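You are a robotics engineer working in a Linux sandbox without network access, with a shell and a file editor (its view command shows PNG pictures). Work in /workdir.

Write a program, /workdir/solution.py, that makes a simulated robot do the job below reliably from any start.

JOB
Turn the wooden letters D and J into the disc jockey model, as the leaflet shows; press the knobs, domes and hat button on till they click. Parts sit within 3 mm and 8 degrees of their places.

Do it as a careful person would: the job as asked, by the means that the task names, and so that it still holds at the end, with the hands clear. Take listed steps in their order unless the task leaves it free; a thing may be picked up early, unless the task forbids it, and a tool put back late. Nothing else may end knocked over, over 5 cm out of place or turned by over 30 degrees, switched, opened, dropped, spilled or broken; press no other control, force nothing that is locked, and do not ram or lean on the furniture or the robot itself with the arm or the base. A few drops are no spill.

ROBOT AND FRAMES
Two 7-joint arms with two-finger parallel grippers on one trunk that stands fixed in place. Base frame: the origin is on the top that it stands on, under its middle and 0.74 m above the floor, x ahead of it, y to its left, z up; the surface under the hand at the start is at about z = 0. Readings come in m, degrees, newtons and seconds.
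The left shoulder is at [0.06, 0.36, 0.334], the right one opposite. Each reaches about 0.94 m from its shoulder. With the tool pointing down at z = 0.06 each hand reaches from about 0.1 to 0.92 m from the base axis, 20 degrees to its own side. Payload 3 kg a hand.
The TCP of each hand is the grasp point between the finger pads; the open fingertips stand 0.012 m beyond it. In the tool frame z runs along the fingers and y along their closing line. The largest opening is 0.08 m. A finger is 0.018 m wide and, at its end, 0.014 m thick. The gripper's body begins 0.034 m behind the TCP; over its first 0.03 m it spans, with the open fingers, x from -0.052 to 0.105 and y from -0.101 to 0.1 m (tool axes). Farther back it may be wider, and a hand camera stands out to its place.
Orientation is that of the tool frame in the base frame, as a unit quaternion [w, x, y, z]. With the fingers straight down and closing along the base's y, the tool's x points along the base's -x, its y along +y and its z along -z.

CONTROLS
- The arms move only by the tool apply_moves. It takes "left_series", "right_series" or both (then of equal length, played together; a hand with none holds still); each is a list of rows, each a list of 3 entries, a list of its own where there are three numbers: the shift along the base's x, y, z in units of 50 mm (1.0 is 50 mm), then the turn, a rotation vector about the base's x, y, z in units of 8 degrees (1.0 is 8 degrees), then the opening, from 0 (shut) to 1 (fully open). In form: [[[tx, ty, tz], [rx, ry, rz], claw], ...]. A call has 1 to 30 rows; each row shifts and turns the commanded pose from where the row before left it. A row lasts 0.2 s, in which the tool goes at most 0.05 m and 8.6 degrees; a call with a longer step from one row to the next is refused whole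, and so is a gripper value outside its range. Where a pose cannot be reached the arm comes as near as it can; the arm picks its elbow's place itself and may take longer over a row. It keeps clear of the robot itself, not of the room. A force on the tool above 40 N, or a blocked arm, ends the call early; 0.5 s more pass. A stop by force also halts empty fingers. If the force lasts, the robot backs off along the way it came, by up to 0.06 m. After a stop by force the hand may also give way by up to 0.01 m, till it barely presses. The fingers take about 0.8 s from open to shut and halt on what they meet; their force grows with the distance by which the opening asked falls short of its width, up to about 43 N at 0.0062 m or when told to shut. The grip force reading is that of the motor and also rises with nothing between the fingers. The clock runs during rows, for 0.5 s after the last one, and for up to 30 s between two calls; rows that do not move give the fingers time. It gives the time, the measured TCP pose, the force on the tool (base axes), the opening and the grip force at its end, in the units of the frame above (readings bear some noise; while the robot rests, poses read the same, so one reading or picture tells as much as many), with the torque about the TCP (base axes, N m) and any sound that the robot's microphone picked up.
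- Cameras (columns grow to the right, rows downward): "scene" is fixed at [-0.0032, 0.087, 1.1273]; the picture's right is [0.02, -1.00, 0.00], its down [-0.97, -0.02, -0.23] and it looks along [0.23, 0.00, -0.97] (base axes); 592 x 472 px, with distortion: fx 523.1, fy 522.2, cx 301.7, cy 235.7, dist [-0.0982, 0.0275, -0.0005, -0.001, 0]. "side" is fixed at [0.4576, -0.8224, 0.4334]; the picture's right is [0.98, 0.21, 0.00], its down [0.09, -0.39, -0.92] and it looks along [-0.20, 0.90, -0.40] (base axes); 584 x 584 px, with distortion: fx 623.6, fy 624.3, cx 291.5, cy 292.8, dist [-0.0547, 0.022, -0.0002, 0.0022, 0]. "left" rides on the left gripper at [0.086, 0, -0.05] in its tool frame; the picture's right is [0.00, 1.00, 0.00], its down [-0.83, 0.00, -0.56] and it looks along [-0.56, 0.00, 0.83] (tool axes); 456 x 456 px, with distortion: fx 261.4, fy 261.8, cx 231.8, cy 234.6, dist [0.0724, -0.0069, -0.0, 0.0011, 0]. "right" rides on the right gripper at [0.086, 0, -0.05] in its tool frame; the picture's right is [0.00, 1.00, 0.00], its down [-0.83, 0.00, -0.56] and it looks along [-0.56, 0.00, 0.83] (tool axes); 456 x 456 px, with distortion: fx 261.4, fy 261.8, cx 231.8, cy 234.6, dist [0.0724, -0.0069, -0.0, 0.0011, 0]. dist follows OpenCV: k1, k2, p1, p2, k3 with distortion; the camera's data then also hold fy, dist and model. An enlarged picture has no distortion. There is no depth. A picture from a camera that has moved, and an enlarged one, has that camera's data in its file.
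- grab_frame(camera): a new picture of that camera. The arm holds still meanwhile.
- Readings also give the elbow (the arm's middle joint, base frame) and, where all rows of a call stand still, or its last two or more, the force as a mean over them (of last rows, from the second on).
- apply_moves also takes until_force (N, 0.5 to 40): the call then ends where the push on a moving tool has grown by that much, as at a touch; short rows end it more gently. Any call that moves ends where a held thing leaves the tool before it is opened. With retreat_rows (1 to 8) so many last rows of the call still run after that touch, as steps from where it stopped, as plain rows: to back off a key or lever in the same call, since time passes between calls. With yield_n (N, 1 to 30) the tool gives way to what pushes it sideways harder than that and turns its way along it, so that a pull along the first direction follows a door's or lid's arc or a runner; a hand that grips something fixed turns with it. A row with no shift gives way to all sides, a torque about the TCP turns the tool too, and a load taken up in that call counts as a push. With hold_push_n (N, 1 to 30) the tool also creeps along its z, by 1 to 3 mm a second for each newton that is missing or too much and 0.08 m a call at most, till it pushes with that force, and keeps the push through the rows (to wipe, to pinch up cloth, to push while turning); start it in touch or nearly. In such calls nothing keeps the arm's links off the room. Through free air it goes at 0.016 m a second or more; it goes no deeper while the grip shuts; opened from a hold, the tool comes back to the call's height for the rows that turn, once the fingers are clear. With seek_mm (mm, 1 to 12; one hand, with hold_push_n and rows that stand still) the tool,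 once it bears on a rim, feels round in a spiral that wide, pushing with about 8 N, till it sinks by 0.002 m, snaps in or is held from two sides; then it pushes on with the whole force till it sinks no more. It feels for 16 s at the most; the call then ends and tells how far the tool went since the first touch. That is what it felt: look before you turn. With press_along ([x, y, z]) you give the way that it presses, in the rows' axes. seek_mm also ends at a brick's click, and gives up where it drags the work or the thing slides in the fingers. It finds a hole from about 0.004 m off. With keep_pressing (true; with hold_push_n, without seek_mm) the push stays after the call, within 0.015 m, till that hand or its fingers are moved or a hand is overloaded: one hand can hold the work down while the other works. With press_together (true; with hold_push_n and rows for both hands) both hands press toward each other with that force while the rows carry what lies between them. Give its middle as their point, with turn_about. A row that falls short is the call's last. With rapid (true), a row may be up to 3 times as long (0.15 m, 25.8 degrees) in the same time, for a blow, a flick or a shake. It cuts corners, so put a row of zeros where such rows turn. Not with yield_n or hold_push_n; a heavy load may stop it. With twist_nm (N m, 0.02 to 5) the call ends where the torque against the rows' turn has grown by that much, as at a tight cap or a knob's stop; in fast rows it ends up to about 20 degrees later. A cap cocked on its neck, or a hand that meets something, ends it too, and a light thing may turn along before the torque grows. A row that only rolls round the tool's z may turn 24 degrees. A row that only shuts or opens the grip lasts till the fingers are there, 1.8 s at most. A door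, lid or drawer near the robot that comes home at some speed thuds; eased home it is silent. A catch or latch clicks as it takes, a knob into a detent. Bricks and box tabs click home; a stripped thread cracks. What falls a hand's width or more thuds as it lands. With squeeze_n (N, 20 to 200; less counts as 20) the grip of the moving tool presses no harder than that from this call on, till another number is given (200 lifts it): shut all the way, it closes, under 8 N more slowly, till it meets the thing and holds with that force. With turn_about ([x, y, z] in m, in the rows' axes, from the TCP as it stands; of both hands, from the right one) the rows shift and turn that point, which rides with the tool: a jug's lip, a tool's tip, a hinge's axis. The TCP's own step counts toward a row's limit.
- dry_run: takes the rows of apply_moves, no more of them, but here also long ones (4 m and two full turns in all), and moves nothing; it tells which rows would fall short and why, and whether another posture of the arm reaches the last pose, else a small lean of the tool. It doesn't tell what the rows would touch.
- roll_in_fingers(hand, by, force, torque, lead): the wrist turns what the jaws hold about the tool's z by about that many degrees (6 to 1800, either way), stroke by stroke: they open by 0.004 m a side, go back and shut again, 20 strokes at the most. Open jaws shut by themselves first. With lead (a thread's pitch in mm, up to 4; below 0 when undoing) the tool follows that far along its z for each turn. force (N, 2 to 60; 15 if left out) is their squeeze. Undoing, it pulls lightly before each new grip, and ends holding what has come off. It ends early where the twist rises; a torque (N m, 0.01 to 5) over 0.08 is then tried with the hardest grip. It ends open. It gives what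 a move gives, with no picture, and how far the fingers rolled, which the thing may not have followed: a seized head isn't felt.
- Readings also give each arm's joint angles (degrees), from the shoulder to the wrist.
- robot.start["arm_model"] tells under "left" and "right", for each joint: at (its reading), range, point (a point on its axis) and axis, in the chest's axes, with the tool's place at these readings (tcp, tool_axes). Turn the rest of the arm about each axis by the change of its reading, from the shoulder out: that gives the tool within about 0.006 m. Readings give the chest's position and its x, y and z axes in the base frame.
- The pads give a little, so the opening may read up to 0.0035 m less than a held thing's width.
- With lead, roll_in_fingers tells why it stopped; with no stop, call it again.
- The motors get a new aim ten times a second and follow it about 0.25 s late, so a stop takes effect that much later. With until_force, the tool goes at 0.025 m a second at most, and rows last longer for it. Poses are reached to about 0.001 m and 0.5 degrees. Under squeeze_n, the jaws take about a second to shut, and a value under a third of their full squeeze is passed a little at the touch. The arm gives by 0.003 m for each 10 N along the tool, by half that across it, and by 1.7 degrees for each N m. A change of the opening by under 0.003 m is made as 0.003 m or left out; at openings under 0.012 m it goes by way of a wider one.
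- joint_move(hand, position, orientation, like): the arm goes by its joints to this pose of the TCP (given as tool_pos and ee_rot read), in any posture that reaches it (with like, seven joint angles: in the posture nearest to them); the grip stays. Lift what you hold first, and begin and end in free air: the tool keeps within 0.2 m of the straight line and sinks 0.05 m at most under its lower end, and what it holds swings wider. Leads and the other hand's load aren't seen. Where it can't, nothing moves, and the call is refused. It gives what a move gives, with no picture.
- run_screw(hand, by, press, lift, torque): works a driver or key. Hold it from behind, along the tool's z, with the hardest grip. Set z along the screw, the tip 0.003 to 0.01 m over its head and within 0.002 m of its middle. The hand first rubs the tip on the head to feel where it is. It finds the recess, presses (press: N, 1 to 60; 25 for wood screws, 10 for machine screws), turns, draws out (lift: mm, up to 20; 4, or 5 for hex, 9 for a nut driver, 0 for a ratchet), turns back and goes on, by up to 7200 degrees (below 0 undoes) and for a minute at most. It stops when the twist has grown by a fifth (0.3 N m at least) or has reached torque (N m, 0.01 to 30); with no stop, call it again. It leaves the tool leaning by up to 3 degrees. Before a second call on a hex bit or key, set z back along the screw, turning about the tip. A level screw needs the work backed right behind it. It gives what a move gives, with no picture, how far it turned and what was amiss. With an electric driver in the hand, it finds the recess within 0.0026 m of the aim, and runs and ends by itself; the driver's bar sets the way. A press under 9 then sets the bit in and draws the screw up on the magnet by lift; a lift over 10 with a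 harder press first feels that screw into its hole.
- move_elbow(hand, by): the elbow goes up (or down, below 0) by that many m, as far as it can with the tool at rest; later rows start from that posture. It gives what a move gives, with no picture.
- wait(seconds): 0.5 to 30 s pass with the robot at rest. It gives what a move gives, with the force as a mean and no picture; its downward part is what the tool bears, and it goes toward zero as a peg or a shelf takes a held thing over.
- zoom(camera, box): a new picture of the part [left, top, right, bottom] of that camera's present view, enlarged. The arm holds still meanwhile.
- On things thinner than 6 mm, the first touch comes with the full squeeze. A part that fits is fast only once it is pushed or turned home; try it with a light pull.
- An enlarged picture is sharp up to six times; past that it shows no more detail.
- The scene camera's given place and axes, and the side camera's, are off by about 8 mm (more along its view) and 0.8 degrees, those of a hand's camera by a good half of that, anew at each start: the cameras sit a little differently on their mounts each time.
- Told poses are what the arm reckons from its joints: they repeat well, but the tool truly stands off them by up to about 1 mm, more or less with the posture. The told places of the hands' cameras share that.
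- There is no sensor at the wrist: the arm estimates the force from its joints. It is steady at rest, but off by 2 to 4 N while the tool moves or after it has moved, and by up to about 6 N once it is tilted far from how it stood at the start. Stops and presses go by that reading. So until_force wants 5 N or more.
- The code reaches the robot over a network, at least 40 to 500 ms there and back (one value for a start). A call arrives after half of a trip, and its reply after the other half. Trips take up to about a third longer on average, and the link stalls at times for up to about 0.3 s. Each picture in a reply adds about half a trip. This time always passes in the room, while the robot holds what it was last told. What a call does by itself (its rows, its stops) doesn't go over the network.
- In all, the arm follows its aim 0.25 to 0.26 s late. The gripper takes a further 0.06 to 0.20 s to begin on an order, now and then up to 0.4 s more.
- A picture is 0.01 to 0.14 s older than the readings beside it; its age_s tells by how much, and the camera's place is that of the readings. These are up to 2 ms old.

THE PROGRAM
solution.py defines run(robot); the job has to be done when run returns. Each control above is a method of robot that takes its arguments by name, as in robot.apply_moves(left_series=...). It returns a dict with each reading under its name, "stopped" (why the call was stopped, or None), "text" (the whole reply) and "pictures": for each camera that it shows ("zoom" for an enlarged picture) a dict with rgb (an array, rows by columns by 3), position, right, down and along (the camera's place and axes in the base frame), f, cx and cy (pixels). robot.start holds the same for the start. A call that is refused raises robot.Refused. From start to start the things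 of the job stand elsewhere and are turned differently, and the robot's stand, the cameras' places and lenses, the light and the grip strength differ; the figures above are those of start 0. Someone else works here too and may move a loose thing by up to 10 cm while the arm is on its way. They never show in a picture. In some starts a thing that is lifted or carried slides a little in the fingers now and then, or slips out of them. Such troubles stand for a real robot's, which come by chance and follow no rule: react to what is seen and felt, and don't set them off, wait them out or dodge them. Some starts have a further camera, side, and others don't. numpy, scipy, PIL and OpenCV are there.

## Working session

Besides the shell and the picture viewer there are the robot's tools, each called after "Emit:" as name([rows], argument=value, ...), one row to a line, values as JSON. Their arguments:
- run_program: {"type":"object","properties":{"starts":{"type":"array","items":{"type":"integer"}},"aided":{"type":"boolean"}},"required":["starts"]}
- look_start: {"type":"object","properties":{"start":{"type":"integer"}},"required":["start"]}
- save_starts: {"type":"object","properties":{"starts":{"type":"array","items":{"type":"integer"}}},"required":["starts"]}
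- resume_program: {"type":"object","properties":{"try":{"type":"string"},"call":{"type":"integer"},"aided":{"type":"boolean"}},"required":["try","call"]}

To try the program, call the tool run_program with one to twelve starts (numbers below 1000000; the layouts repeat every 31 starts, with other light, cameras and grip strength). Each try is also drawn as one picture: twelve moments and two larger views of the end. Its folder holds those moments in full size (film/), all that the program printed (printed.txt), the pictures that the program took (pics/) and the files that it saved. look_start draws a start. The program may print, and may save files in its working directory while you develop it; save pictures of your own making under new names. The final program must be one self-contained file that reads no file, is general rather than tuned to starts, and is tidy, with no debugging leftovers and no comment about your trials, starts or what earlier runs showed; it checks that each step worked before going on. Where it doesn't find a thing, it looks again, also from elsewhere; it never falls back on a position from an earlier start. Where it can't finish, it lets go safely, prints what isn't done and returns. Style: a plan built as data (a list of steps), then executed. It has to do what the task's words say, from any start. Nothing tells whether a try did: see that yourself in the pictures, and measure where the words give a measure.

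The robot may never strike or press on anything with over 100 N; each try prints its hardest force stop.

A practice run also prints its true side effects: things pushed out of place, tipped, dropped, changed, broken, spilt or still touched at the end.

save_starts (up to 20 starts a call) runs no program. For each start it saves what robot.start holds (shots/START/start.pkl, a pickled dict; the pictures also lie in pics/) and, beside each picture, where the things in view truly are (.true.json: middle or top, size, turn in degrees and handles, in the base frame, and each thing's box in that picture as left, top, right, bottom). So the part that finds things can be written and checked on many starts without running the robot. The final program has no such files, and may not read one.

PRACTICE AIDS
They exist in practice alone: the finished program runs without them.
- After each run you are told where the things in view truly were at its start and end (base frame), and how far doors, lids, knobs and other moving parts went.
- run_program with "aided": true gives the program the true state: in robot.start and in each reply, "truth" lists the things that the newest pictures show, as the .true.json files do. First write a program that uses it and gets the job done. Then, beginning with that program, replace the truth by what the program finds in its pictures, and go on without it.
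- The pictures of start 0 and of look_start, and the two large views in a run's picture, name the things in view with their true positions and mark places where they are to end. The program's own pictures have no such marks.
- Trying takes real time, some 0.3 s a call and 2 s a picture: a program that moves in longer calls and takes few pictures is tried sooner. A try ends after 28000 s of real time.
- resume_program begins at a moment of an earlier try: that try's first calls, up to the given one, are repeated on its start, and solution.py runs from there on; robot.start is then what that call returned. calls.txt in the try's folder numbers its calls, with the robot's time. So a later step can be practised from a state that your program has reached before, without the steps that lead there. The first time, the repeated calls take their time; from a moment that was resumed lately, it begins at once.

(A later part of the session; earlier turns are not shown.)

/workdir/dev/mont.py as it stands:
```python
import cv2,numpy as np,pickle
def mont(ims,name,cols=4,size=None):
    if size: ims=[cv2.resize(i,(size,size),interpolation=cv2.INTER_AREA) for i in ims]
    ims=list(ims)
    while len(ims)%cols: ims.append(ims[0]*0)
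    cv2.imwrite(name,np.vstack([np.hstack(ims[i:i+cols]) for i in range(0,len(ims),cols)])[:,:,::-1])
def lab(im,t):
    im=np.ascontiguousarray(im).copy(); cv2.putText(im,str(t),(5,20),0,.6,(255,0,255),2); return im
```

```bash
cd /workdir && cat src/70_cell.py src/45_fit.py dev/hooks.py dev/e4.py dev/build.sh
```

```text
# ----------------------------------------------------------------------------
# The robot in its room
# ----------------------------------------------------------------------------

LOOK_DIRECTIONS = np.array([turn(2, azimuth * DEG) @ turn(1, slant * DEG) @ UP for slant, azimuths in (
    (5, [0]), (28, range(0, 360, 45)), (48, range(15, 360, 30))) for azimuth in azimuths])
CLOTH_HEIGHT = 0.045


def flattened(part):
    """The part laid exactly on the face on which it lies as near as can be seen; else as it is."""
    ups = part.kind.rests[:, 2, :3] @ part.pose[:3, :3].T
    up = ups[ups[:, 2].argmax()]
    if angle_between(up, UP) * part.shape.radius > 1.2 * MM:
        return part
    return part.moved(nudged(np.eye(4), np.r_[0, 0, 0, vector_of(rot_onto(up, UP))], part.centre))


class Cell:
    """The robot and what it knows of its surroundings."""

    def __init__(self, robot):
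        self.robot, self.reply = robot, robot.start
        self.rng = np.random.default_rng(1)
        self.whim = 0.0      # how much chance has a say in a choice, so that a new attempt differs from the last
        self.hands = [Hand(self, side) for side in ('left', 'right')]
        self.corner, self.doubt = None, 0.03
        self.mounts = [Body(TRUNK, np.eye(4))] + [Body(FOOT, frame(pos=hand.chain.shoulder * [1, 1, 0]))
                                                  for hand in self.hands]
        self.furniture = []  # the leaflet and the boards
        self.model = []      # the stage and the parts that stand on it
        self.loose = []      # the other parts, as far as they are found
        self.cloth = np.zeros((0, 3))

    def call(self, name, **arguments):
        reply = getattr(self.robot, name)(**arguments)
        self.reply = {**self.reply, **reply}
        return reply

    @property
    def bodies(self):
        return self.mounts + self.furniture + self.model + self.loose

    def near(self, point, distance=0.2, without=()):
        return [body for body in self.bodies
                if body not in without and norm(body.centre - point) < body.shape.radius + distance]

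    def space(self, hand, other_q=None, more=(), without=()):
        other = hand.other
        pose = other.pose if other_q is None else other.chain.tool(other_q)
        riding = other.riding_balls()
        balls = np.vstack([other.balls(other_q), np.c_[carry(pose, riding[:, :3]), riding[:, 3]]])
        bodies = [body for body in self.bodies if body not in without] + list(more)
        return Space(bodies, self.cloth, self.corner - self.doubt, balls)

    def floor_under(self, points):
        """The height of the table, a board or the stage under each point."""
        floor = np.zeros(points.shape[:-1])
        for body in self.furniture + self.model[:1]:
            corners = body.shape.corners[:8]
            over = box_distance(carry(inverse(body.pose), points)[..., :2], corners.min(0)[:2], corners.max(0)[:2]) < 0
            floor = np.maximum(floor, over * corners[:, 2].max())
        return floor

    def settled(self, part):
        """The pose of a part as it would lie: flat on a face and on its floor, if it is all but so."""
        pose = part.pose
        if part.kind.turns == ROUND:
            pose = pose @ frame(turn(2, np.arctan2(pose[2, 0], -pose[2, 1])))
        part = flattened(Body(part.kind, pose))
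        sinks = np.min(part.cloud[:, 2] - self.floor_under(part.cloud))
        return shifted(part.pose, -sinks * UP) if abs(sinks) < 2.5 * MM else part.pose

    def free_spots(self, part, count=3):
        """Places with a level floor and room round them, where a part can be put down; the best first."""
        spots = np.array(list(itertools.product(np.arange(0.16, self.corner[0] - 0.12, 0.02), np.arange(-0.5, 0.51, 0.02), [0])))
        ring = turn(2, np.arange(12) * 30 * DEG) @ X
        floors = self.floor_under(spots[:, None] + np.vstack([ring * part.shape.radius * share for share in (0.5, 1.2)]))
        spots = (spots + floors[:, :1] * UP)[np.ptp(floors, axis=1) == 0]
        points = np.vstack([self.cloth] + [body.cloud for body in self.bodies if body is not part])
        room = cKDTree(points[points[:, 2] > 0.008, :2]).query(spots[:, :2])[0]
        merit = np.minimum(room, 0.12) - 0.3 * np.abs(spots[:, 0] - 0.38) - 0.08 * np.abs(spots[:, 1])
        merit = np.where(room > part.shape.radius + 0.02, merit + self.rng.normal(0, 0.1 * self.whim, len(merit)), -np.inf)
        for _ in range(count):
            if np.isfinite(merit.max()):
                yield spots[merit.argmax()]
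                merit[norm(spots - spots[merit.argmax()]) < 0.1] = -np.inf

    def hands_for(self, point):
        """The hands, the better placed first."""
        return sorted(self.hands, key=lambda hand: norm(hand.chain.shoulder - point) + 0.1 * hand.parked)

    # -- taking pictures

    def first_look(self):
        views = [View(self.call('zoom', camera=name, box=[0, 0, *picture['rgb'].shape[1::-1]])['pictures']['zoom'],
                      Camera()) for name, picture in self.robot.start['pictures'].items()]
        self.corner = find_corner(views)
        self.furniture = [Body(LEAFLET, frame(pos=self.corner + LEAFLET_FROM_CORNER))]

    def overview(self, hand, eye, target):
        """Pictures of the table from about a given place."""
        offsets = np.array([(0, 0, 0), (-0.06, 0, 0.03), (0, -0.07 * np.sign(eye[1]), 0), (0, 0, 0.08)])
        options = [camera_poses(target, [unit(eye + offset - target)], [norm(eye + offset - target)], (22, 32))[0]
                   for offset in offsets]
        hand.other.park()
        if hand.go_to_any(np.concatenate(options), np.repeat([0, 0.6, 0.6, 0.8], len(options[0]))) is None:
            return []
        return hand.tiles(2)

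    def survey(self, jitter=0.0):
        views = []
        middle = self.corner[1] - TABLE[1] / 2
        for hand, side in zip(self.hands, (1, -1)):
            for x, y in ((0.2, 0.16), (0.46, 0.16), (0.5, 0.47), (0.26, 0.5)):
                eye = np.array([x, middle + side * y, 0.42]) + self.rng.uniform(-jitter, jitter, 3)
                views += self.overview(hand, eye, np.array([0.18 + 0.45 * x, eye[1] - 0.02 * side, 0]))
        return views

    def go_look(self, points, earlier, hands=None, without=(), distances=(0.19, 0.25)):
        """Brings a camera to where it sees points from another side than the earlier views; gives its hand, or None."""
        centre = (points.min(0) + points.max(0)) / 2
        others = self.near(centre, without=without)
        samples = points[spread_out(points, 12)] + 0.004 * UP
        costs = [4 * np.mean(nearest_depth(others, eye, samples - eye) < 0.97) for eye in centre + 0.22 * LOOK_DIRECTIONS]
        for view in earlier:
            closeness = np.minimum(1, (0.25 / norm(view.eye - centre)) ** 2)
            costs += 3 * closeness * np.exp(-(angle_between(LOOK_DIRECTIONS, view.eye - centre) / (45 * DEG)) ** 2)
        poses, which, distance = camera_poses(centre, LOOK_DIRECTIONS, distances, (12, 28))
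        high = carry(poses, np.vstack([box_corners(HAND_BOXES), 0.012 * Z + np.outer([1, -1], 0.055 * Y)]))
        high = high[..., 2].min(1) > TRAVEL_HEIGHT
        for hand in hands or self.hands_for(centre):
            hand.other.park()
            if hand.go_to_any(poses[high], (np.array(costs)[which] + 4 * distance)[high]) is not None:
                return hand

    def look(self, points, earlier, count, **options):
        """Up to count close pictures of points."""
        views = []
        for _ in range(count):
            hand = self.go_look(points, earlier + views, **options)
            if hand:
                views.append(hand.zoom_on(points, 0.022))
        return views

    # -- finding things

    def sights(self, views, points):
        """The views that show some of the points, read for paints."""
        views = [view for view in views if view.holds(view.project(points)[0]).mean() > 0.25]
        sights = [Sight(view, self.near(points.mean(0), 0.3), self.corner) for view in views]
        return [sight for sight in sights if np.mean(sight.labels_at(points) != UNSEEN) > 0.25]

    def learn_from(self, body, views):
        """Improves the mount of each camera that has seen a body from three sides."""
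        for hand in self.hands:
            own = [(view, [body]) for view in views if view.camera is hand.camera]
            if len(own) > 2:
                fit = fit_edges(own, self.near(body.centre, without=[body]), spread(3, 5), (2.5, 1.5, 0.8, 0.8),
                                wobble=1.0, blur=0.3, learn=True)
                if fit.share > 0.7:
                    hand.camera.correction, hand.camera.covariance = fit.lesson

    def examine(self, blob, wanted, views, keen):
        """The part of a wanted kind that a blob is, if any; takes further views where it is in doubt."""
        findings = []
        for looks in (0, 2, 2):
            if looks:
                views += self.look(blob.points, [sight.view for sight in sights], looks)
            sights = self.sights(views, blob.points)
            blobs = find_blobs(sights, np.maximum(blob.points.min(0) - 0.008, [-9, -9, 0]), blob.points.max(0) + 0.008,
                               0.0025)
            blob = next((new for new in blobs if new.colour == blob.colour), None)
            kinds = [kind for kind in dict.fromkeys(wanted) if blob and blob.may_be(kind)]
            if not kinds:
                return None
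            findings = search(kinds, blob, sights, self.near(blob.centre), self.rng)
            share = findings[0].fit.share if findings else 0
            if findings and beyond_doubt(findings) or (looks and share > 0.75):
                break
            if not (keen or share > 0.55):
                return None
        if share > 0.55 and findings[0].colour > 0.5:
            self.learn_from(findings[0].body, [sight.view for sight in sights])
            return findings[0].body

    def identify(self, wanted, views, low, high):
        """Adds parts of the wanted kinds that lie in a region to the loose ones; gives the kinds still missing."""
        wanted, views = list(wanted), list(views)
        blobs = find_blobs([Sight(view, self.bodies, self.corner) for view in views], low, high, 0.004)
        cloths = [blob.points for blob in blobs if blob.volume > 0.0008 and blob.colour < WHITE]
        if cloths and not len(self.cloth):
            self.cloth = cloths[0][cloths[0][:, 2] < CLOTH_HEIGHT]
        blobs = [blob for blob in blobs if blob.points[:, 2].min() < 0.05]
        blobs.sort(key=lambda blob: (blob.points[:, 2].min() > 0.02, blob.colour))
        for keen in (False, True):
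            for blob in blobs:
                while any(blob.may_be(kind) for kind in wanted):
                    body = self.examine(blob, wanted, views, keen)
                    if body is None:
                        break
                    self.loose.append(body)
                    wanted.remove(body.kind)
        return wanted

    @property
    def table_middle(self):
        return self.corner - np.r_[TABLE / 2, 0]

    def find_stage(self, views):
        """Finds the stage, and by its pegs and what stands on them its front; tells whether that is certain."""
        slab_pose = find_slab(views, STAGE, self.table_middle, 0.45, range(0, 180, 2)).pose
        views = [view for view in views if view.holds(view.project(carry(slab_pose, STAGE.shape.cloud))[0]).mean() > 0.2]
        if not views:
            return False
        model, options = self.model or [Body(STAGE, np.eye(4))], []
        for half_turn, offset in itertools.product((0, np.pi), 11 * MM * np.array([0 * X, X, -X, Y, -Y])):
            stage = Body(STAGE, slab_pose @ frame(turn(2, half_turn), offset))
            stage = stage.moved(fit_edges([(view, [stage]) for view in views], (), spread((8, 8, 0.3), (0.05, 0.05, 2)),
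                                          (9, 6, 3, 1.5), 400, 0.5, 0.3).motion)
            parts = [part.moved(stage.pose @ inverse(model[0].pose)) for part in model[1:]]
            fit = fit_edges([(view, [Body(STAGE_PEGS, stage.pose)] + parts) for view in views], (),
                            spread((1, 1, 0.3), (0.05, 0.05, 0.3)), (2, 1), 200, 0.5, 0.3)
            options.append((fit.share, [stage] + parts))
        share, self.model = max(options, key=lambda option: option[0])
        return share > 0.5

    def find_furniture(self, views):
        def refined(body, shift, angle, reaches):
            prior = spread((shift, shift, 0.1), (0.01, 0.01, angle))
            return body.moved(fit_edges([(view, [body]) for view in views], (), prior, reaches, 400, 0.5, 0.5).motion)

        self.corner, self.doubt = find_corner(views, self.corner, (0.04, 0.04)), 0.012
        leaflet = refined(Body(LEAFLET, frame(pos=self.corner + LEAFLET_FROM_CORNER)), 15, 3, (20, 12, 6, 3, 2))
        certain = self.find_stage(views)
        left, right = (find_slab(views, BOARD, self.table_middle + side * 0.3 * Y, 0.25, range(-20, 21), self.model)
                       for side in (1, -1))
        self.furniture = [leaflet, refined(left, 4, 1, (4, 3, 2)), Body(PEG_BOARD, refined(right, 4, 1, (4, 3, 2)).pose)]
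        return certain

    def take_stock(self, wanted, views):
        high = self.corner + 0.08 * UP
        return self.identify(wanted, views, np.r_[0, high[1] - TABLE[1], 0], high)

def spread(shift, angle, axes=np.eye(4)):
    """A covariance of small motions, from the likely shift in mm and turn in degrees (one value, or one per axis)."""
    root = np.kron(np.eye(2), axes[:3, :3]) * np.r_[np.broadcast_to(shift, 3) * MM, np.broadcast_to(angle, 3) * DEG]
    return root @ root.T


LOOSE = spread(15, 20)
FINE_REACHES = (1.5, 0.8, 0.4)
WIDE_REACHES = (5, 3) + FINE_REACHES


@dataclass
class Fit:
    motion: np.ndarray      # takes the bodies from where they were thought to be to where they show
    covariance: np.ndarray
    support: np.ndarray     # per view, the millimetres of edge that were found and that were sought
    lesson: tuple           # the camera's correction and its covariance after this fit

    @property
    def share(self):
        return self.support[:, 0].sum() / max(self.support[:, 1].sum(), 1e-6)

    @property
    def last_share(self):
        return self.support[-1, 0] / max(self.support[-1, 1], 1e-6)

    @property
    def evidence(self):
        found, sought = self.support.sum(0)
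        return found - 0.8 * (sought - found)


def fit_edges(sightings, others=(), prior=LOOSE, reaches=WIDE_REACHES, count=160, wobble=0.3, blur=0.06, learn=False):
    """Moves rigid groups of bodies, one group for each view, all by one motion until their edges match the pictures.

    Each view may be off by a wobble of its own, and each edge by a blur (in mm, like the reaches of the search).
    With learn, the mount of the camera that took all the views is estimated along with it.
    """
    camera = sightings[0][0].camera
    correction = camera.correction
    pivot = sightings[0][1][0].centre
    size = 12 + 3 * len(sightings)
    stiffness = np.diag(np.full(size, (wobble * MM) ** -2))
    stiffness[:6, :6] = np.linalg.inv(prior)
    stiffness[6:12, 6:12] = np.linalg.inv(camera.covariance)
    state = np.zeros(size)
    for reach in reaches:
        motion = nudged(np.eye(4), state[:6], pivot)
        rows, support = [], np.zeros((len(sightings), 2))
        for index, (view, bodies) in enumerate(sightings):
            own = slice(12 + 3 * index, 15 + 3 * index)
            group = [body.moved(shifted(motion, state[own])) for body in bodies]
            found = [(body, visible_edges(view, body, [b for b in group if b is not body] + list(others), count))
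                     for body in group]
            edges = Edges(*(np.concatenate([getattr(e, name) for _, e in found]) for name in vars(found[0][1])))
            if len(edges.share) < 4:
                continue
            points = np.vstack([carry(body.pose, e.points(body.shape)) for body, e in found])
            pixels, depth = view.project(points)
            scale = view.focal[0] * MM / np.median(depth)
            offsets, clarity = match_edges(view, edges, pixels, max(2.5, reach * scale))
            jacobian = np.zeros((len(points), size))
            jacobian[:, :6] = motion_jacobian(view, points, edges.across, pivot + state[:3])
            jacobian[:, own] = jacobian[:, :3]
            if learn:
                by_eye = -motion_jacobian(view, points, edges.across, view.eye)
                jacobian[:, 6:12] = (by_eye.reshape(-1, 3) @ view.pose[:3, :3]).reshape(-1, 6)
            noise = max(0.7, max(blur, reach / 4) * scale)
            rows.append((jacobian / noise, (offsets + jacobian @ state) / noise,
                         clarity * edges.weight * min(1, 30 / len(points))))
            close = np.abs(offsets) < max(1.5, 0.3 * scale)
            worth = edges.weight * edges.length / scale
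            support[index] = worth @ (close * np.minimum(1, 2 * clarity)), worth.sum()
        information = stiffness
        if rows:
            jacobian, wanted, weight = map(np.concatenate, zip(*rows))
            for width, power in ((3, 1), (2, 1), (1.5, 1), (1.5, 2), (1.5, 2)):
                trust = weight / (1 + ((wanted - jacobian @ state) / width) ** 2) ** power
                information = stiffness + jacobian.T @ (jacobian * trust[:, None])
                state = np.linalg.solve(information, jacobian.T @ (trust * wanted))
        camera.correction = correction @ frame(rot_of(state[9:12]), state[6:9])
    covariance = np.linalg.inv(information)
    lesson, camera.correction = (camera.correction, covariance[6:12, 6:12]), correction
    return Fit(nudged(np.eye(4), state[:6], pivot), covariance[:6, :6], support, lesson)


# ---- development hooks
import pickle,time,os,types
np.set_printoptions(suppress=True,linewidth=200,precision=3)
KINDS={k:v for k,v in globals().items() if isinstance(v,Kind)}
KNAME={v:k for k,v in KINDS.items()}
def pack(o):
    if isinstance(o,View): return dict(_='view',raw=o.raw,focal=o.focal,middle=o.middle,told=o.told,riders=pack(o.riders),balls=o.balls,cam=id(o.camera),corr=o.camera.correction,cov=o.camera.covariance,gain=o.camera.gain)
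    if isinstance(o,Body): return dict(_='body',kind=KNAME[o.kind],pose=o.pose,step=o.step and o.step.name)
    if isinstance(o,Kind): return dict(_='kind',kind=KNAME[o])
    if isinstance(o,(list,tuple)): return [pack(x) for x in o]
    if isinstance(o,dict): return {k:pack(x) for k,x in o.items()}
    return o
def unbody(o):
    if isinstance(o,list): return [unbody(x) for x in o]
    return o and Body(KINDS[o['kind']],o['pose'],next((s for s in PLAN if s.name==o.get('step')),None))
def dump(name,**kw): pickle.dump(pack(kw),open(name+'.pkl','wb'))
T0=time.time();CALLS=[0];CELL=[]
def say(*a): print('[%4.0f|%4.0f|%d]'%(CELL[0].reply['time'],time.time()-T0,CALLS[0]),*a,flush=True)
def desc(b):
    R=b.pose[:3,:3];return '%s(%.0f,%.0f,%.1f)y%.0f%s'%(KNAME[b.kind][:7],*(b.centre/MM),np.arctan2(R[1,0],R[0,0])/DEG,'' if R[2,2]>.999 else '^%.0f'%(np.arccos(R[2,2])/DEG))
def diff(a,b,axes=np.eye(3)):
    return '%s mm %s deg'%(((b[:3,3]-a[:3,3])@axes/MM).round(2),(vector_of(b[:3,:3]@a[:3,:3].T)@axes/DEG).round(1))
_init=Cell.__init__
def init(self,robot): _init(self,robot);CELL[:]=[self]
Cell.__init__=init
_call=Cell.call
def call(self,name,**kw):
    CALLS[0]+=1;return _call(self,name,**kw)
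Cell.call=call
def checkpoint(c,name):
    if not os.path.exists('start.pkl'): pickle.dump(c.start0 if hasattr(c,'start0') else c.robot.start,open('start.pkl','wb'))
    dump('cp_'+name,calls=CALLS[0],reply={k:v for k,v in c.reply.items() if k!='pictures'},corner=c.corner,doubt=c.doubt,cloth=c.cloth,furniture=c.furniture,model=c.model,loose=c.loose,
         hands=[dict(cam=vars(h.camera),offsets=np.array(h.offsets),asked=h.asked_opening,parked=h.parked,drift=h.drift,load=h.load,width=h.load_width) for h in c.hands])
def restore(robot,path):
    d=pickle.load(open(path,'rb'));st=pickle.load(open(os.path.dirname(path)+'/start.pkl','rb'))
    c=Cell(types.SimpleNamespace(start=st));c.start0=st;CALLS[0]=d['calls']
    if robot: c.robot=robot
    c.reply=d['reply'];c.corner,c.doubt,c.cloth=d['corner'],d['doubt'],d['cloth'];c.furniture,c.model,c.loose=(unbody(d[k]) for k in ('furniture','model','loose'))
    for h,s in zip(c.hands,d['hands']):
        vars(h.camera).update(s['cam']);h.offsets=list(s['offsets']);h.asked_opening,h.parked,h.drift,h.load,h.load_width=s['asked'],s['parked'],s['drift'],unbody(s['load']),s['width']
    return c
KIT=[s.kind for s in PLAN]
ALLVIEWS=[]
_snap=Hand.snap
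def snap(self,box):
    v=_snap(self,box);ALLVIEWS.append(v);return v
Hand.snap=snap
def run(robot):
    c=Cell(robot); c.first_look()
    for h in c.hands: h.calibrate()
    views=c.survey(); ok=c.find_furniture(views)
    missing=c.take_stock(KIT,views); say(ok,'missing',[KNAME[k] for k in missing],'looks',len(ALLVIEWS)-40)
    dump('stock',views=views,close=ALLVIEWS[40:],calib=ALLVIEWS[:8],loose=c.loose,model=c.model,furniture=c.furniture,cloth=c.cloth,corner=c.corner)
    checkpoint(c,'stock')
#!/bin/bash
# usage: build.sh [extra dev files]  -> /workdir/solution.py
cd /workdir; cat src/[1-9]*.py "$@" > solution.py; python -c "compile(open('/workdir/solution.py').read(),'s','exec')" && wc -l solution.py
```

```bash
cd /workdir && cat src/40_edges.py src/58_search.py
```

```text
# ----------------------------------------------------------------------------
# Pictures, and fitting shapes to their edges
# ----------------------------------------------------------------------------

class Camera:
    """What has been learnt of a camera: how it truly sits on its mount, how sure that is, and its colour cast."""

    def __init__(self):
        self.correction = np.eye(4)
        self.covariance = np.diag([6 * MM] * 3 + [0.6 * DEG] * 3) ** 2
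        self.gain = np.ones(3, np.float32)


class View:
    """A picture without distortion, with the pose of its camera and the robot's bodies that may show in it."""

    def __init__(self, picture, camera, riders=(), balls=np.zeros((0, 4))):
        self.raw, self.camera, self.riders, self.balls = picture['rgb'], camera, list(riders), balls
        self.size = np.array(self.raw.shape[1::-1])
        self.focal = np.array([picture['f'], picture.get('fy', picture['f'])])
        self.middle = np.array([picture['cx'], picture['cy']])
        u, _, vt = np.linalg.svd(np.transpose([picture['right'], picture['down'], picture['along']]))
        self.told = frame(u @ vt, picture['position'])

    @property
    def pose(self):
        return self.told @ self.camera.correction

    @property
    def tool(self):
        return self.told @ inverse(CAMERA_MOUNT)

    @property
    def rgb(self):
        return self.raw * self.camera.gain

    @property
    def eye(self):
        return self.pose[:3, 3]

    @cached_property
    def labels(self):
        return paint_labels(cv2.GaussianBlur(self.rgb, (0, 0), 0.8), 0.14 * self.focal[0] / self.eye[2])

    @property
    def matrix(self):
        """The 3 x 4 matrix that takes points to pixels times their depth."""
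        pose = self.pose
        optics = np.array([[self.focal[0], 0, self.middle[0]], [0, self.focal[1], self.middle[1]], [0, 0, 1]])
        return optics @ pose[:3, :3].T @ np.c_[np.eye(3), -pose[:3, 3]]

    def project(self, points):
        """Pixels and depths of points."""
        matrix, shape = self.matrix, np.shape(points)[:-1]
        scaled = matrix[:, :3] @ np.reshape(points, (-1, 3)).T + matrix[:, 3:]
        return (scaled[:2] / np.maximum(scaled[2], 1e-3)).T.reshape(shape + (2,)), scaled[2].reshape(shape)

    def rays(self, pixels):
        """Rays through pixels, scaled to a depth of one."""
        back = np.linalg.inv(self.matrix[:, :3])
        return pixels @ back[:, :2].T + back[:, 2]

    def holds(self, pixels, border=0):
        x, y = pixels[..., 0], pixels[..., 1]
        return (np.minimum(x, y) >= border) & (x <= self.size[0] - 1 - border) & (y <= self.size[1] - 1 - border)

    @lru_cache(maxsize=32)
    def blurred(self, blur):
        return cv2.GaussianBlur(self.raw.astype(np.uint16) * 64, (0, 0), blur)

    def sample(self, pixels, blur=0.6):
        flat = np.asarray(pixels, np.float32).reshape(len(pixels), -1, 2)
        levels = cv2.remap(self.blurred(blur), flat, None, cv2.INTER_LINEAR, borderMode=cv2.BORDER_REPLICATE)
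        return levels.reshape(pixels.shape[:-1] + (3,)) * (self.camera.gain / 64)


def trace_body(body, eye, rays):
    """Depths at which rays from an eye meet a body, with the normals and colours there (-1 on a miss)."""
    shape, rot = body.shape, body.pose[:3, :3]
    to_centre = body.centre - eye
    near = np.nonzero((to_centre @ to_centre - shape.radius ** 2) * dot(rays, rays) < (rays @ to_centre) ** 2)[0]
    depth, normal, colour = np.full(len(rays), np.inf), np.zeros((len(rays), 3)), np.full(len(rays), -1)
    if len(near):
        depth[near], plane = shape.trace((eye - body.pose[:3, 3]) @ rot, rays[near] @ rot)
        normal[near] = shape.planes[plane, :3]
        colour[near] = np.where(np.isfinite(depth[near]), shape.colours[shape.plane_piece[plane]], -1)
    return depth, normal, colour


def in_the_way(bodies, eye, rays):
    """Those bodies that a bundle of rays comes near."""
    if not len(rays) or not bodies:
        return []
    middle = unit(rays.mean(0))
    width = np.arccos(min(1, (unit(rays) @ middle).min()))
    centres, radii = np.array([body.centre for body in bodies]) - eye, np.array([body.shape.radius for body in bodies])
    near = (angle_between(centres, middle) < width + np.arcsin(np.minimum(1, radii / norm(centres)))) | (radii > norm(centres))
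    return list(itertools.compress(bodies, near))


def nearest_depth(bodies, eye, rays):
    depths = [trace_body(body, eye, rays)[0] for body in in_the_way(bodies, eye, rays)]
    return np.min([np.full(len(rays), np.inf)] + depths, 0)


@dataclass
class Edges:
    """Samples of the edges that a shape shows in one view."""
    ends: np.ndarray      # the two corners that each lies between
    share: np.ndarray     # how far from the first to the second
    across: np.ndarray    # unit normal in the picture
    sides: np.ndarray     # colours behind and ahead along that normal, -1 for the background
    length: np.ndarray    # the pixels of edge that each stands for

    def points(self, shape):
        a, b = shape.corners[self.ends[:, 0]], shape.corners[self.ends[:, 1]]
        return a + self.share[:, None] * (b - a)

    @property
    def weight(self):
        """Borders of a colour count fully; creases, and wood against the wooden table, show less surely."""
        faint = (self.sides < 0) | (self.sides == WOOD)
        return np.where((self.sides[:, 0] == self.sides[:, 1]) | faint.all(1), 0.45, 1.0)

    def only(self, keep):
        return Edges(*(column[keep] for column in vars(self).values()))


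def visible_edges(view, body, others, count):
    """Up to count samples of the outline, creases and colour borders that no other body hides."""
    shape, pose = body.shape, body.pose
    eye = carry(inverse(pose), view.eye)
    facing = np.einsum('ekj,ej->ek', shape.edge_normals, eye - shape.corners[shape.edge_ends[:, 0]]) > 0
    ends = shape.edge_ends[(facing[:, 0] != facing[:, 1]) | (shape.sharp & facing[:, 0])]
    pixels = view.project(carry(pose, shape.corners))[0]
    run = pixels[ends[:, 1]] - pixels[ends[:, 0]]
    length = np.minimum(norm(run), 400)
    total = np.cumsum(length) + 1e-9
    spacing = max(total[-1] / count, 2.5)
    marks = (np.arange(count) + 0.5) * spacing
    marks = marks[marks < total[-1]]
    which = np.searchsorted(total, marks)
    edges = Edges(ends[which], 1 - (total[which] - marks) / length[which], unit(run[which]) @ [[0, 1], [-1, 0]],
                  np.zeros((len(which), 2), int), np.full(len(which), spacing))
    pixels, depth = view.project(carry(pose, edges.points(shape)))
    inside = view.holds(pixels, 4) & (depth > 0.02)
    edges, pixels, depth = edges.only(inside), pixels[inside], depth[inside]
    beside = np.concatenate([pixels + side * 0.8 * edges.across for side in (-1, 1, 0)])
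    met, normal, colour = (a.reshape(3, len(pixels), *a.shape[1:])
                           for a in trace_body(body, view.eye, view.rays(beside)))
    met = np.minimum(met, 9)
    stands_out = ((colour[0] != colour[1]) | (dot(normal[0], normal[1]) < np.cos(CREASE))
                  | (np.abs(met[0] - met[1]) > 6 * MM))
    edges.sides = colour[:2].T
    seen = stands_out & (met[2] > depth - 0.4 * MM) & (np.maximum(colour[0], colour[1]) >= 0)
    edges, pixels, depth = edges.only(seen), pixels[seen], depth[seen]
    beside = np.concatenate([pixels + side * 4 * edges.across for side in (-1, 1)])
    hidden = nearest_depth(list(others) + view.riders, view.eye, view.rays(beside)).reshape(2, -1).min(0)
    return edges.only(hidden > depth - 3 * MM)


def match_edges(view, edges, pixels, reach):
    """For each sample, how far along its normal the picture shows the edge, and how clearly (0 to 1)."""
    step = max(1, int(round(reach / 9)))
    half = int(np.ceil(reach / step)) + 3
    offsets = np.arange(-half, half + 1) * step
    line = pixels[:, None] + offsets[:, None] * edges.across[:, None]
    along = (edges.across @ [[0, -1], [1, 0]])[:, None] * (step + 0.5)
    rgb = sum(view.sample(line + k * along, 0.6 * step) for k in (-1, 0, 1)) / 3
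    logs = np.log(rgb + 14)
    change = logs[:, 2:] - logs[:, :-2]
    brightness = change @ np.float32([1, 1, 1]) / 3
    contrast = np.hypot(brightness, 1.5 * norm(change - brightness[..., None]))
    behind, ahead = edges.sides[:, :1], edges.sides[:, 1:]
    hsv = shades(rgb)
    like_behind, like_ahead = (likeness(hsv, np.where(a < 0, b, a), 2.0) for a, b in ((behind, ahead), (ahead, behind)))
    like_behind, like_ahead = like_behind[:, :-4], like_ahead[:, 4:]
    fits = ((0.12 + np.where(behind < 0, 1 - 0.7 * like_behind, like_behind))
            * (0.12 + np.where(ahead < 0, 1 - 0.7 * like_ahead, like_ahead)))
    strength = contrast[:, 1:-1]
    peak = (strength >= contrast[:, :-2]) & (strength >= contrast[:, 2:])
    clarity = peak * strength ** 2 / (strength ** 2 + 0.07 ** 2) * np.minimum(1, 1.5 * np.sqrt(fits))
    best = np.argmax(clarity * np.sqrt(fits * strength) * np.exp(-(offsets[2:-2] / reach) ** 2), 1)
    rows = np.arange(len(pixels))
    window = rgb[rows[:, None], best[:, None] + np.arange(5)]
    level = np.einsum('nkc,nc->nk', window, window[:, 3] - window[:, 1])
    before, middle, after = (level[:, 2:] - level[:, :-2]).T
    nudge = np.clip((after - before) / np.maximum(2 * (2 * middle - before - after), 1e-6), -0.8, 0.8)
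    return offsets[best + 2] + nudge * step, clarity[rows, best]


def motion_jacobian(view, points, across, pivot):
    """Pixels along the normals for each small shift and turn of points about a pivot."""
    local = (points - view.eye) @ view.pose[:3, :3]
    scaled = across * view.focal / local[..., 2:]
    by_shift = np.concatenate([scaled, -dot(scaled, local[..., :2])[..., None] / local[..., 2:]], -1)
    by_shift = by_shift @ view.pose[:3, :3].T
    return np.concatenate([by_shift, np.cross(points - pivot, by_shift)], -1)


def nudged(pose, motion, pivot):
    """A pose after a shift and a turn about a pivot."""
    rot = rot_of(motion[..., 3:])
    return frame(rot, pivot + motion[..., :3] - (rot @ pivot[..., None])[..., 0]) @ pose



def spread_out(points, count):
    """Indices of points that lie as far apart as may be."""
    chosen, distance = [0], norm(points - points[0])
    for _ in range(min(count, len(points)) - 1):
        chosen.append(distance.argmax())
        distance = np.minimum(distance, norm(points - points[chosen[-1]]))
    return np.array(chosen)


class Outline:
    """A blob's paint in one view: samples of its border, and for each pixel the way to where the paint may be."""

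    def __init__(self, sight, blob):
        self.view = view = sight.view
        pixels, depth = view.project(blob.points)
        self.scale = view.focal[0] * MM / max(depth.mean(), 0.03)
        self.step = max(1.0, 0.6 * self.scale)
        self.origin = pixels.min(0) - 40 * self.scale
        shape = np.minimum((pixels.max(0) + 40 * self.scale - self.origin) / self.step, 500).astype(int)
        grid = self.origin + self.step * np.stack(np.indices(shape), -1)
        labels = sight.labels_at(view.eye + view.rays(grid.reshape(-1, 2)) * depth.mean()).reshape(shape)
        lumps = ndimage.label(ndimage.binary_opening(labels == blob.colour))[0]
        touched = lumps[self.cells(pixels)]
        own = np.isin(lumps, touched[touched > 0])
        border = grid[own & ~ndimage.binary_erosion(own)]
        self.border = border[spread_out(border, 36)] if len(border) > 12 else None
        self.border_terms = None if self.border is None else np.float32(np.c_[-2 * self.border, np.ones(len(self.border))])
        barred = (labels == WOOD) | ((labels == BACKDROP) & (blob.colour < WHITE))
        nearest = ndimage.distance_transform_edt(barred, return_distances=False, return_indices=True)
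        self.pull = np.moveaxis(nearest - np.indices(shape), 0, -1) * self.step
        self.shape = shape

    def cells(self, pixels):
        return tuple(np.moveaxis(np.round((pixels - self.origin) / self.step).astype(int), -1, 0))

    def misses(self, points):
        """For sets of model points: those that should move in the picture, and by how many pixels."""
        pixels = self.view.project(points)[0]
        outside = self.pull[self.cells(np.clip(pixels[:, :40], self.origin, self.origin + (self.shape - 1) * self.step))]
        nearest = np.argmin(self.border_terms @ np.float32([*np.moveaxis(pixels, -1, 0), dot(pixels, pixels)]).swapaxes(0, 1), -1)
        uncovered = self.border - np.take_along_axis(pixels, nearest[..., None], 1)
        return (np.concatenate([points[:, :40], np.take_along_axis(points, nearest[..., None], 1)], 1),
                np.concatenate([outside, uncovered], 1))


def guess_poses(kind, blob, outlines, count, rng):
    """Unlike poses in which a kind's paint fills the outlines, the likeliest first."""
    points, _, colours = kind.shape.skin
    paint = points[colours == blob.colour]
    paint, hull = paint[spread_out(paint, 120)], points[spread_out(points, 30)]
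    ups = [up for up in itertools.product((0, 1, -1), repeat=3) if 0 < np.abs(up).sum() < 3]
    rots = np.concatenate([turn(2, np.arange(12) * 30 * DEG) @ rot_onto(up, UP) for up in ups])
    places = np.vstack([np.tile(blob.centre, (len(rots), 1)), rng.choice(blob.points, len(rots))])
    rots = np.concatenate([rots, rots])
    poses = frame(rots, places - rots @ paint.mean(0))
    for width, keep in ((12, 432), (8, 300), (6, 200), (4, 150), (3, 120), (3, 100), (2, 80), (2, 80), (2, 80)):
        centres, cloud = carry(poses, paint.mean(0)), carry(poses, paint)
        square = np.diag([1 / (20 * MM)] * 3 + [1 / (25 * DEG)] * 3) ** 2 * 4
        slope, cost = 0, 0
        for outline in outlines:
            moving, offsets = outline.misses(cloud)
            size = norm(offsets) / outline.scale
            jacobian = motion_jacobian(outline.view, moving, unit(offsets), centres[:, None]) / outline.scale
            weighted = np.swapaxes(jacobian, 1, 2) / (width ** 2 + size ** 2)[:, None]
            square, slope = square + weighted @ jacobian, slope + weighted @ size[..., None]
            cost += np.log1p((size / width) ** 2).mean(-1) / len(outlines)
        poses = nudged(poses, 1.3 * np.linalg.solve(square, slope)[..., 0], centres)
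        lowest = carry(poses, hull)[..., 2].min(-1)
        cost += np.log1p((np.minimum(lowest + 2 * MM, 0) / (8 * MM)) ** 2)
        order = np.argsort(cost)[:keep]
        poses, cost = poses[order], cost[order]
    chosen = []
    for pose in poses[cost < cost[0] + 0.35]:
        if not any(alike(kind, pose, other, 4 * MM, 25 * DEG) for other in chosen):
            chosen.append(pose)
    return chosen[:count]


def alike(kind, a, b, distance, angle):
    shift, turned = gap(a @ kind.symmetries, b)
    return norm(carry(a, kind.shape.centre) - carry(b, kind.shape.centre)) < distance and turned.min() < angle


def colour_match(body, sights):
    """How well the pictures show the body's colours where they should, from 0 to 1; its small marks count, too."""
    points, normals, colours = body.shape.skin
    points, normals = carry(body.pose, points), normals @ body.pose[:3, :3].T
    likes, which = [np.zeros(0)], [np.zeros(0, int)]
    for sight in sights:
        rays = points - sight.view.eye
        seen = (dot(unit(rays), normals) < -0.25) & (colours != HOLE) & (sight.labels_at(points) != UNSEEN)
        seen[seen] = trace_body(body, sight.view.eye, rays[seen])[0] > 0.998
        if seen.any():
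            rgb = sight.view.sample(sight.view.project(points[seen])[0][:, None])[:, 0]
            likes.append(likeness(shades(rgb), colours[seen], 1.5))
            which.append(colours[seen])
    likes, which = np.concatenate(likes), np.concatenate(which)
    weights = np.bincount(which)[which] ** -0.5
    return likes @ weights / max(weights.sum(), 1e-6)


@dataclass
class Finding:
    body: Body
    fit: Fit
    colour: float

    @property
    def evidence(self):
        return self.fit.evidence * self.colour


def search(kinds, blob, sights, known, rng):
    """The ways in which any of the kinds may lie in a blob, the best first."""
    outlines = [outline for outline in (Outline(sight, blob) for sight in sights) if outline.border is not None]
    if len(outlines) < 2:
        return []

    def tried(body):
        fit = fit_edges([(sight.view, [body]) for sight in sights], known, spread(4, 12), (4, 2.5, 1.5, 0.8), 100, 0.6)
        return Finding(body.moved(fit.motion), fit, colour_match(body.moved(fit.motion), sights))

    findings = [tried(Body(kind, pose)) for kind in kinds for pose in guess_poses(kind, blob, outlines, 24, rng)]
    for _ in range(3):
        findings.sort(key=lambda finding: -finding.evidence)
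        if findings[0].fit.share < 0.8:
            for body in [finding.body for finding in findings[:4]] * 3:
                motion = rng.normal(0, [1.5 * MM] * 3 + [12 * DEG] * 3)
                findings.append(tried(body.moved(nudged(np.eye(4), motion, blob.centre))))
    return sorted(findings, key=lambda finding: -finding.evidence)


def beyond_doubt(findings):
    """Whether the best finding fits well and has no rival."""
    best = findings[0]
    rivals = [other.evidence for other in findings if other.body.kind is not best.body.kind
              or not alike(best.body.kind, other.body.pose, best.body.pose, 5 * MM, 25 * DEG)]
    return (best.fit.share > 0.75 and best.colour > 0.6 and len(best.fit.support) > 2
            and max(rivals, default=0) < 0.8 * best.evidence)
```

```bash
cd /workdir && ls dev tmp runs | head -150 && cat dev/load.py && cat dev/sub.py && sed -n 1,60p dev/sim.py
```

```text
dev:
ba.py
ba2.py
build.sh
cmp.py
e1.py
e2.py
e3.py
e4.py
e5.py
e6.py
fake.py
fing.py
hooks.py
load.py
models.py
models2.py
mont.py
offl.py
sim.py
sub.py
top.py
x2.py
xlib.py

runs:
002_start1
004_start0
005_start0
006_start0
007_start0
007_start19
007_start8
008_start19
009_start0
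009_start19
009_start22
009_start3
009_start7
009_start8
010_start14
010_start4
011_start12
011_start13
011_start14
011_start21
011_start27
011_start3
011_start7
011_start8
012_start0
012_start1
012_start10
012_start11
012_start2
012_start5
012_start6
012_start9
013_start10
014_start10
015_start10
016_start10

tmp:
a.png
b.png
ba1.pkl
ba2.pkl
ba2b.pkl
ba3.pkl
bodies0.pkl
bodies19.pkl
bodies22.pkl
bodies3.pkl
bodies7.pkl
bodies8.pkl
c.png
m0.png
m16.png
m24.png
m8.png
o1
o1.txt
o2
o2.txt
p1.py
p2.py
p3.py
s1.py
s10.py
s11.py
s12.py
s13.py
s14.py
s15.py
s16.py
s17.py
s18.py
s19.py
s2.py
s20.py
s21.py
s22.py
s23.py
s24.py
s3.py
s4.py
s5.py
s6.py
s7.py
s8.py
s9.py
sim0
t1.py
t2.py
import glob,os,pickle,sys
_d=os.path.dirname(os.path.abspath(__file__))
for _f in sorted(glob.glob(_d+'/../src/[1-9]*.py')): exec(compile(open(_f).read(),_f,'exec'))
from mont import *
def start(s): return pickle.load(open(f'{_d}/../shots/{s}/start.pkl','rb'))
def proj(pic,P):
    C=np.array([pic['right'],pic['down'],pic['along']]); X=(np.asarray(P,float)-pic['position'])@C.T
    u=X[...,:2]/X[...,2:]
    if 'dist' in pic:
        k=pic['dist'];r=(u**2).sum(-1,keepdims=True);u=u*(1+k[0]*r+k[1]*r*r)
    return u*[pic['f'],pic.get('fy',pic['f'])]+[pic['cx'],pic['cy']],X[...,2]
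def ray(pic,uv):
    u0=(np.asarray(uv,float)-[pic['cx'],pic['cy']])/[pic['f'],pic.get('fy',pic['f'])];u=u0
    if 'dist' in pic:
        k=pic['dist']
        for i in range(10): r=(u**2).sum(-1,keepdims=True);u=u0/(1+k[0]*r+k[1]*r*r)
    return u[...,:1]*pic['right']+u[...,1:]*pic['down']+pic['along']
def tri(obs):
    A=np.zeros((3,3));b=np.zeros(3)
    for pic,uv in obs:
        d=unit(ray(pic,uv));M=np.eye(3)-np.outer(d,d);A+=M;b+=M@pic['position']
    P=np.linalg.solve(A,b);return P.round(4),[float(norm(proj(pic,P)[0]-uv).round(1)) for pic,uv in obs]
def onz(pic,uv,z=0):
    d=ray(pic,uv);return (pic['position']+d*((z-pic['position'][2])/d[...,2:])).round(4)
def ortho(pic,z=0,res=.002,x=(.85,-.2),y=(1.0,-.9)):
    X,Y=np.meshgrid(np.arange(x[0],x[1],-res),np.arange(y[0],y[1],-res),indexing='ij')
    u,d=proj(pic,np.stack([X,Y,X*0+z],-1));u[d<0]=-9
    return cv2.remap(pic['rgb'],u[...,0].astype('f4'),u[...,1].astype('f4'),cv2.INTER_LINEAR)
def undist(p):
    K=np.array([[p['f'],0,p['cx']],[0,p.get('fy',p['f']),p['cy']],[0,0,1]]);q=dict(p);q['rgb']=cv2.undistort(p['rgb'],K,np.array(p['dist']));q.pop('dist');return q
np.set_printoptions(suppress=True,linewidth=200,precision=3)
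def truth(s):
    import json
    T={}
    for cam in ('scene','side','left','right'):
        try:
            for t in json.load(open(f'{_d}/../shots/{s}/pics/000_{cam}.true.json'))['things']:
                if not any(np.allclose(u['centre'],t['centre']) for u in T.get(t['name'],[])): T.setdefault(t['name'],[]).append(t)
        except FileNotFoundError: pass
    return T
KINDS={k:v for k,v in globals().items() if isinstance(v,Kind)}
KNAME={v:k for k,v in KINDS.items()}
def unpack(o,cams):
    if isinstance(o,dict):
        t=o.get('_')
        if t=='view':
            if o['cam'] not in cams: c=cams[o['cam']]=Camera();c.correction,c.covariance,c.gain=o['corr'],o['cov'],o['gain']
            v=View.__new__(View);v.raw=o['raw'];v.focal=o['focal'];v.middle=o['middle'];v.told=o['told'];v.riders=unpack(o['riders'],cams);v.balls=o['balls'];v.camera=cams[o['cam']];v.size=np.array(v.raw.shape[1::-1]);return v
        if t=='body': return Body(KINDS[o['kind']],o['pose'])
        if t=='kind': return KINDS[o['kind']]
        return {k:unpack(x,cams) for k,x in o.items()}
    if isinstance(o,list): return [unpack(x,cams) for x in o]
    return o
def undump(f,cams=None): return unpack(pickle.load(open(f,'rb')),{} if cams is None else cams)
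def overlay(v,bodies,others=(),scale=1,col=(0,255,255),n=300):
    im=cv2.resize(np.clip(v.rgb,0,255).astype('u1'),None,fx=scale,fy=scale,interpolation=cv2.INTER_CUBIC)
    for b in bodies:
        e=visible_edges(v,b,[o for o in list(bodies)+list(others) if o is not b],n)
        for p in v.project(carry(b.pose,e.points(b.shape)))[0]: cv2.circle(im,tuple(np.round(((p+.5)*scale-.5)*8).astype(int)),7*scale,(255,0,0) if b.kind is HEADPHONES else col,-1,cv2.LINE_AA,3)
    return im
def survey(s,run='009'):
    d=undump(f'{_d}/../runs/{run}_start{s}/survey.pkl');V=d['views']
    if run=='009':
      for cam in (V[0].camera,V[-1].camera):
        W=[]
        for v in V:
            if v.camera is cam:
                for f in v.riders[:2]:
                    p,z=v.project(carry(f.pose,np.array([[11,20,-22],[10,17,-16]])*MM));ok=v.holds(p)
                    if ok.any(): W.append(v.sample(p[ok][:,None],2)[:,0])
        W=np.vstack(W);W=W[W.max(1)<245];w=np.median(W/W.mean(1,keepdims=True),0);cam.gain=(1/w).astype('f4')

    return d
LPAL=np.array([(255,0,0),(255,130,0),(255,255,0),(0,200,0),(0,220,220),(0,0,255),(140,0,220),(255,130,200),(255,255,255),(0,0,0),(120,105,90),(128,128,128),(50,50,50),(60,60,90)],'u1')
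TN={'toy speaker':SPEAKER,'desk leg':LEG,'toy record':RECORD,'desk top':DESK,'mixer block':MIXER,'trouser block':TROUSERS,'shirt block':SHIRT,'reaching arm':REACHING_ARM,'raised arm':RAISED_ARM,'j-shaped head':HEAD,'d-shaped hat':HAT,'toy headphones':HEADPHONES,'mixer knob':KNOB,'model stage':STAGE}
def desc(b):
    R=b.pose[:3,:3];return '%s(%.0f,%.0f,%.1f) yaw %.0f up[%.2f %.2f %.2f] low %.1f'%(KNAME[b.kind],*(b.centre/MM),np.arctan2(R[1,0],R[0,0])/DEG,*R[2],b.cloud[:,2].min()/MM)
def crop_overlay(v,bodies,c,r,others=(),size=200):
    p,z=v.project(c);h=r*v.focal[0]/z;k=size/(2*h);M=np.array([[k,0,size/2-k*p[0]],[0,k,size/2-k*p[1]]]);im=cv2.warpAffine(np.clip(v.rgb,0,255).astype('u1'),M,(size,size),flags=cv2.INTER_AREA if k<1 else cv2.INTER_CUBIC)
    for b in bodies:
        e=visible_edges(v,b,others,200 if b.shape.radius<.1 else 3000)
        for q in v.project(carry(b.pose,e.points(b.shape)))[0]: cv2.circle(im,tuple(np.round((q*k+M[:,2])*8).astype(int)),6,(255,0,0) if b.kind is HEADPHONES else (0,255,255),-1,cv2.LINE_AA,3)
    return im
def sub(f,a,b):
    s=open(f).read();assert s.count(a)==1,(f,a,s.count(a));open(f,'w').write(s.replace(a,b))
def between_(f,a,b,new):
    s=open(f).read();i=s.index(a);j=s.index(b,i) if b else len(s);open(f,'w').write(s[:i]+new+s[j:])
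"""python dev/sim.py script.py layout : runs a dev script on the fake robot"""
import sys;sys.path.insert(0,'/workdir/dev')
from fake import *
import fake,os
n=int(sys.argv[2]);src=open('/workdir/dev/hooks.py').read().replace("KINDS={k:v for k,v in globals().items() if isinstance(v,Kind)}","")
import load
os.makedirs(f'/workdir/tmp/sim{n}',exist_ok=True)
lay=f'/workdir/tmp/layout{n}.pkl'
if os.path.exists(lay): bodies=[Body(KINDS[k],p) for k,p in pickle.load(open(lay,'rb'))]
else:
    bodies=[Body(KINDS[k],p) for k,p,_ in pickle.load(open(f'/workdir/tmp/bodies{n}.pkl','rb'))]+[Body(STAGE,frame(turn(2,-26*DEG),[.222,.081,0])),Body(BOARD,frame(pos=[.29,.362,0])),Body(PEG_BOARD,frame(pos=[.29,-.198,0]))]
exec(src,vars(load));exec(open(sys.argv[1]).read(),vars(load))
r=Fake(n,true_corner(n),bodies,tints={BOARD:np.array([170,138,100.]),PEG_BOARD:np.array([170,138,100.])})
os.chdir(f'/workdir/tmp/sim{n}');load.run(r)
```

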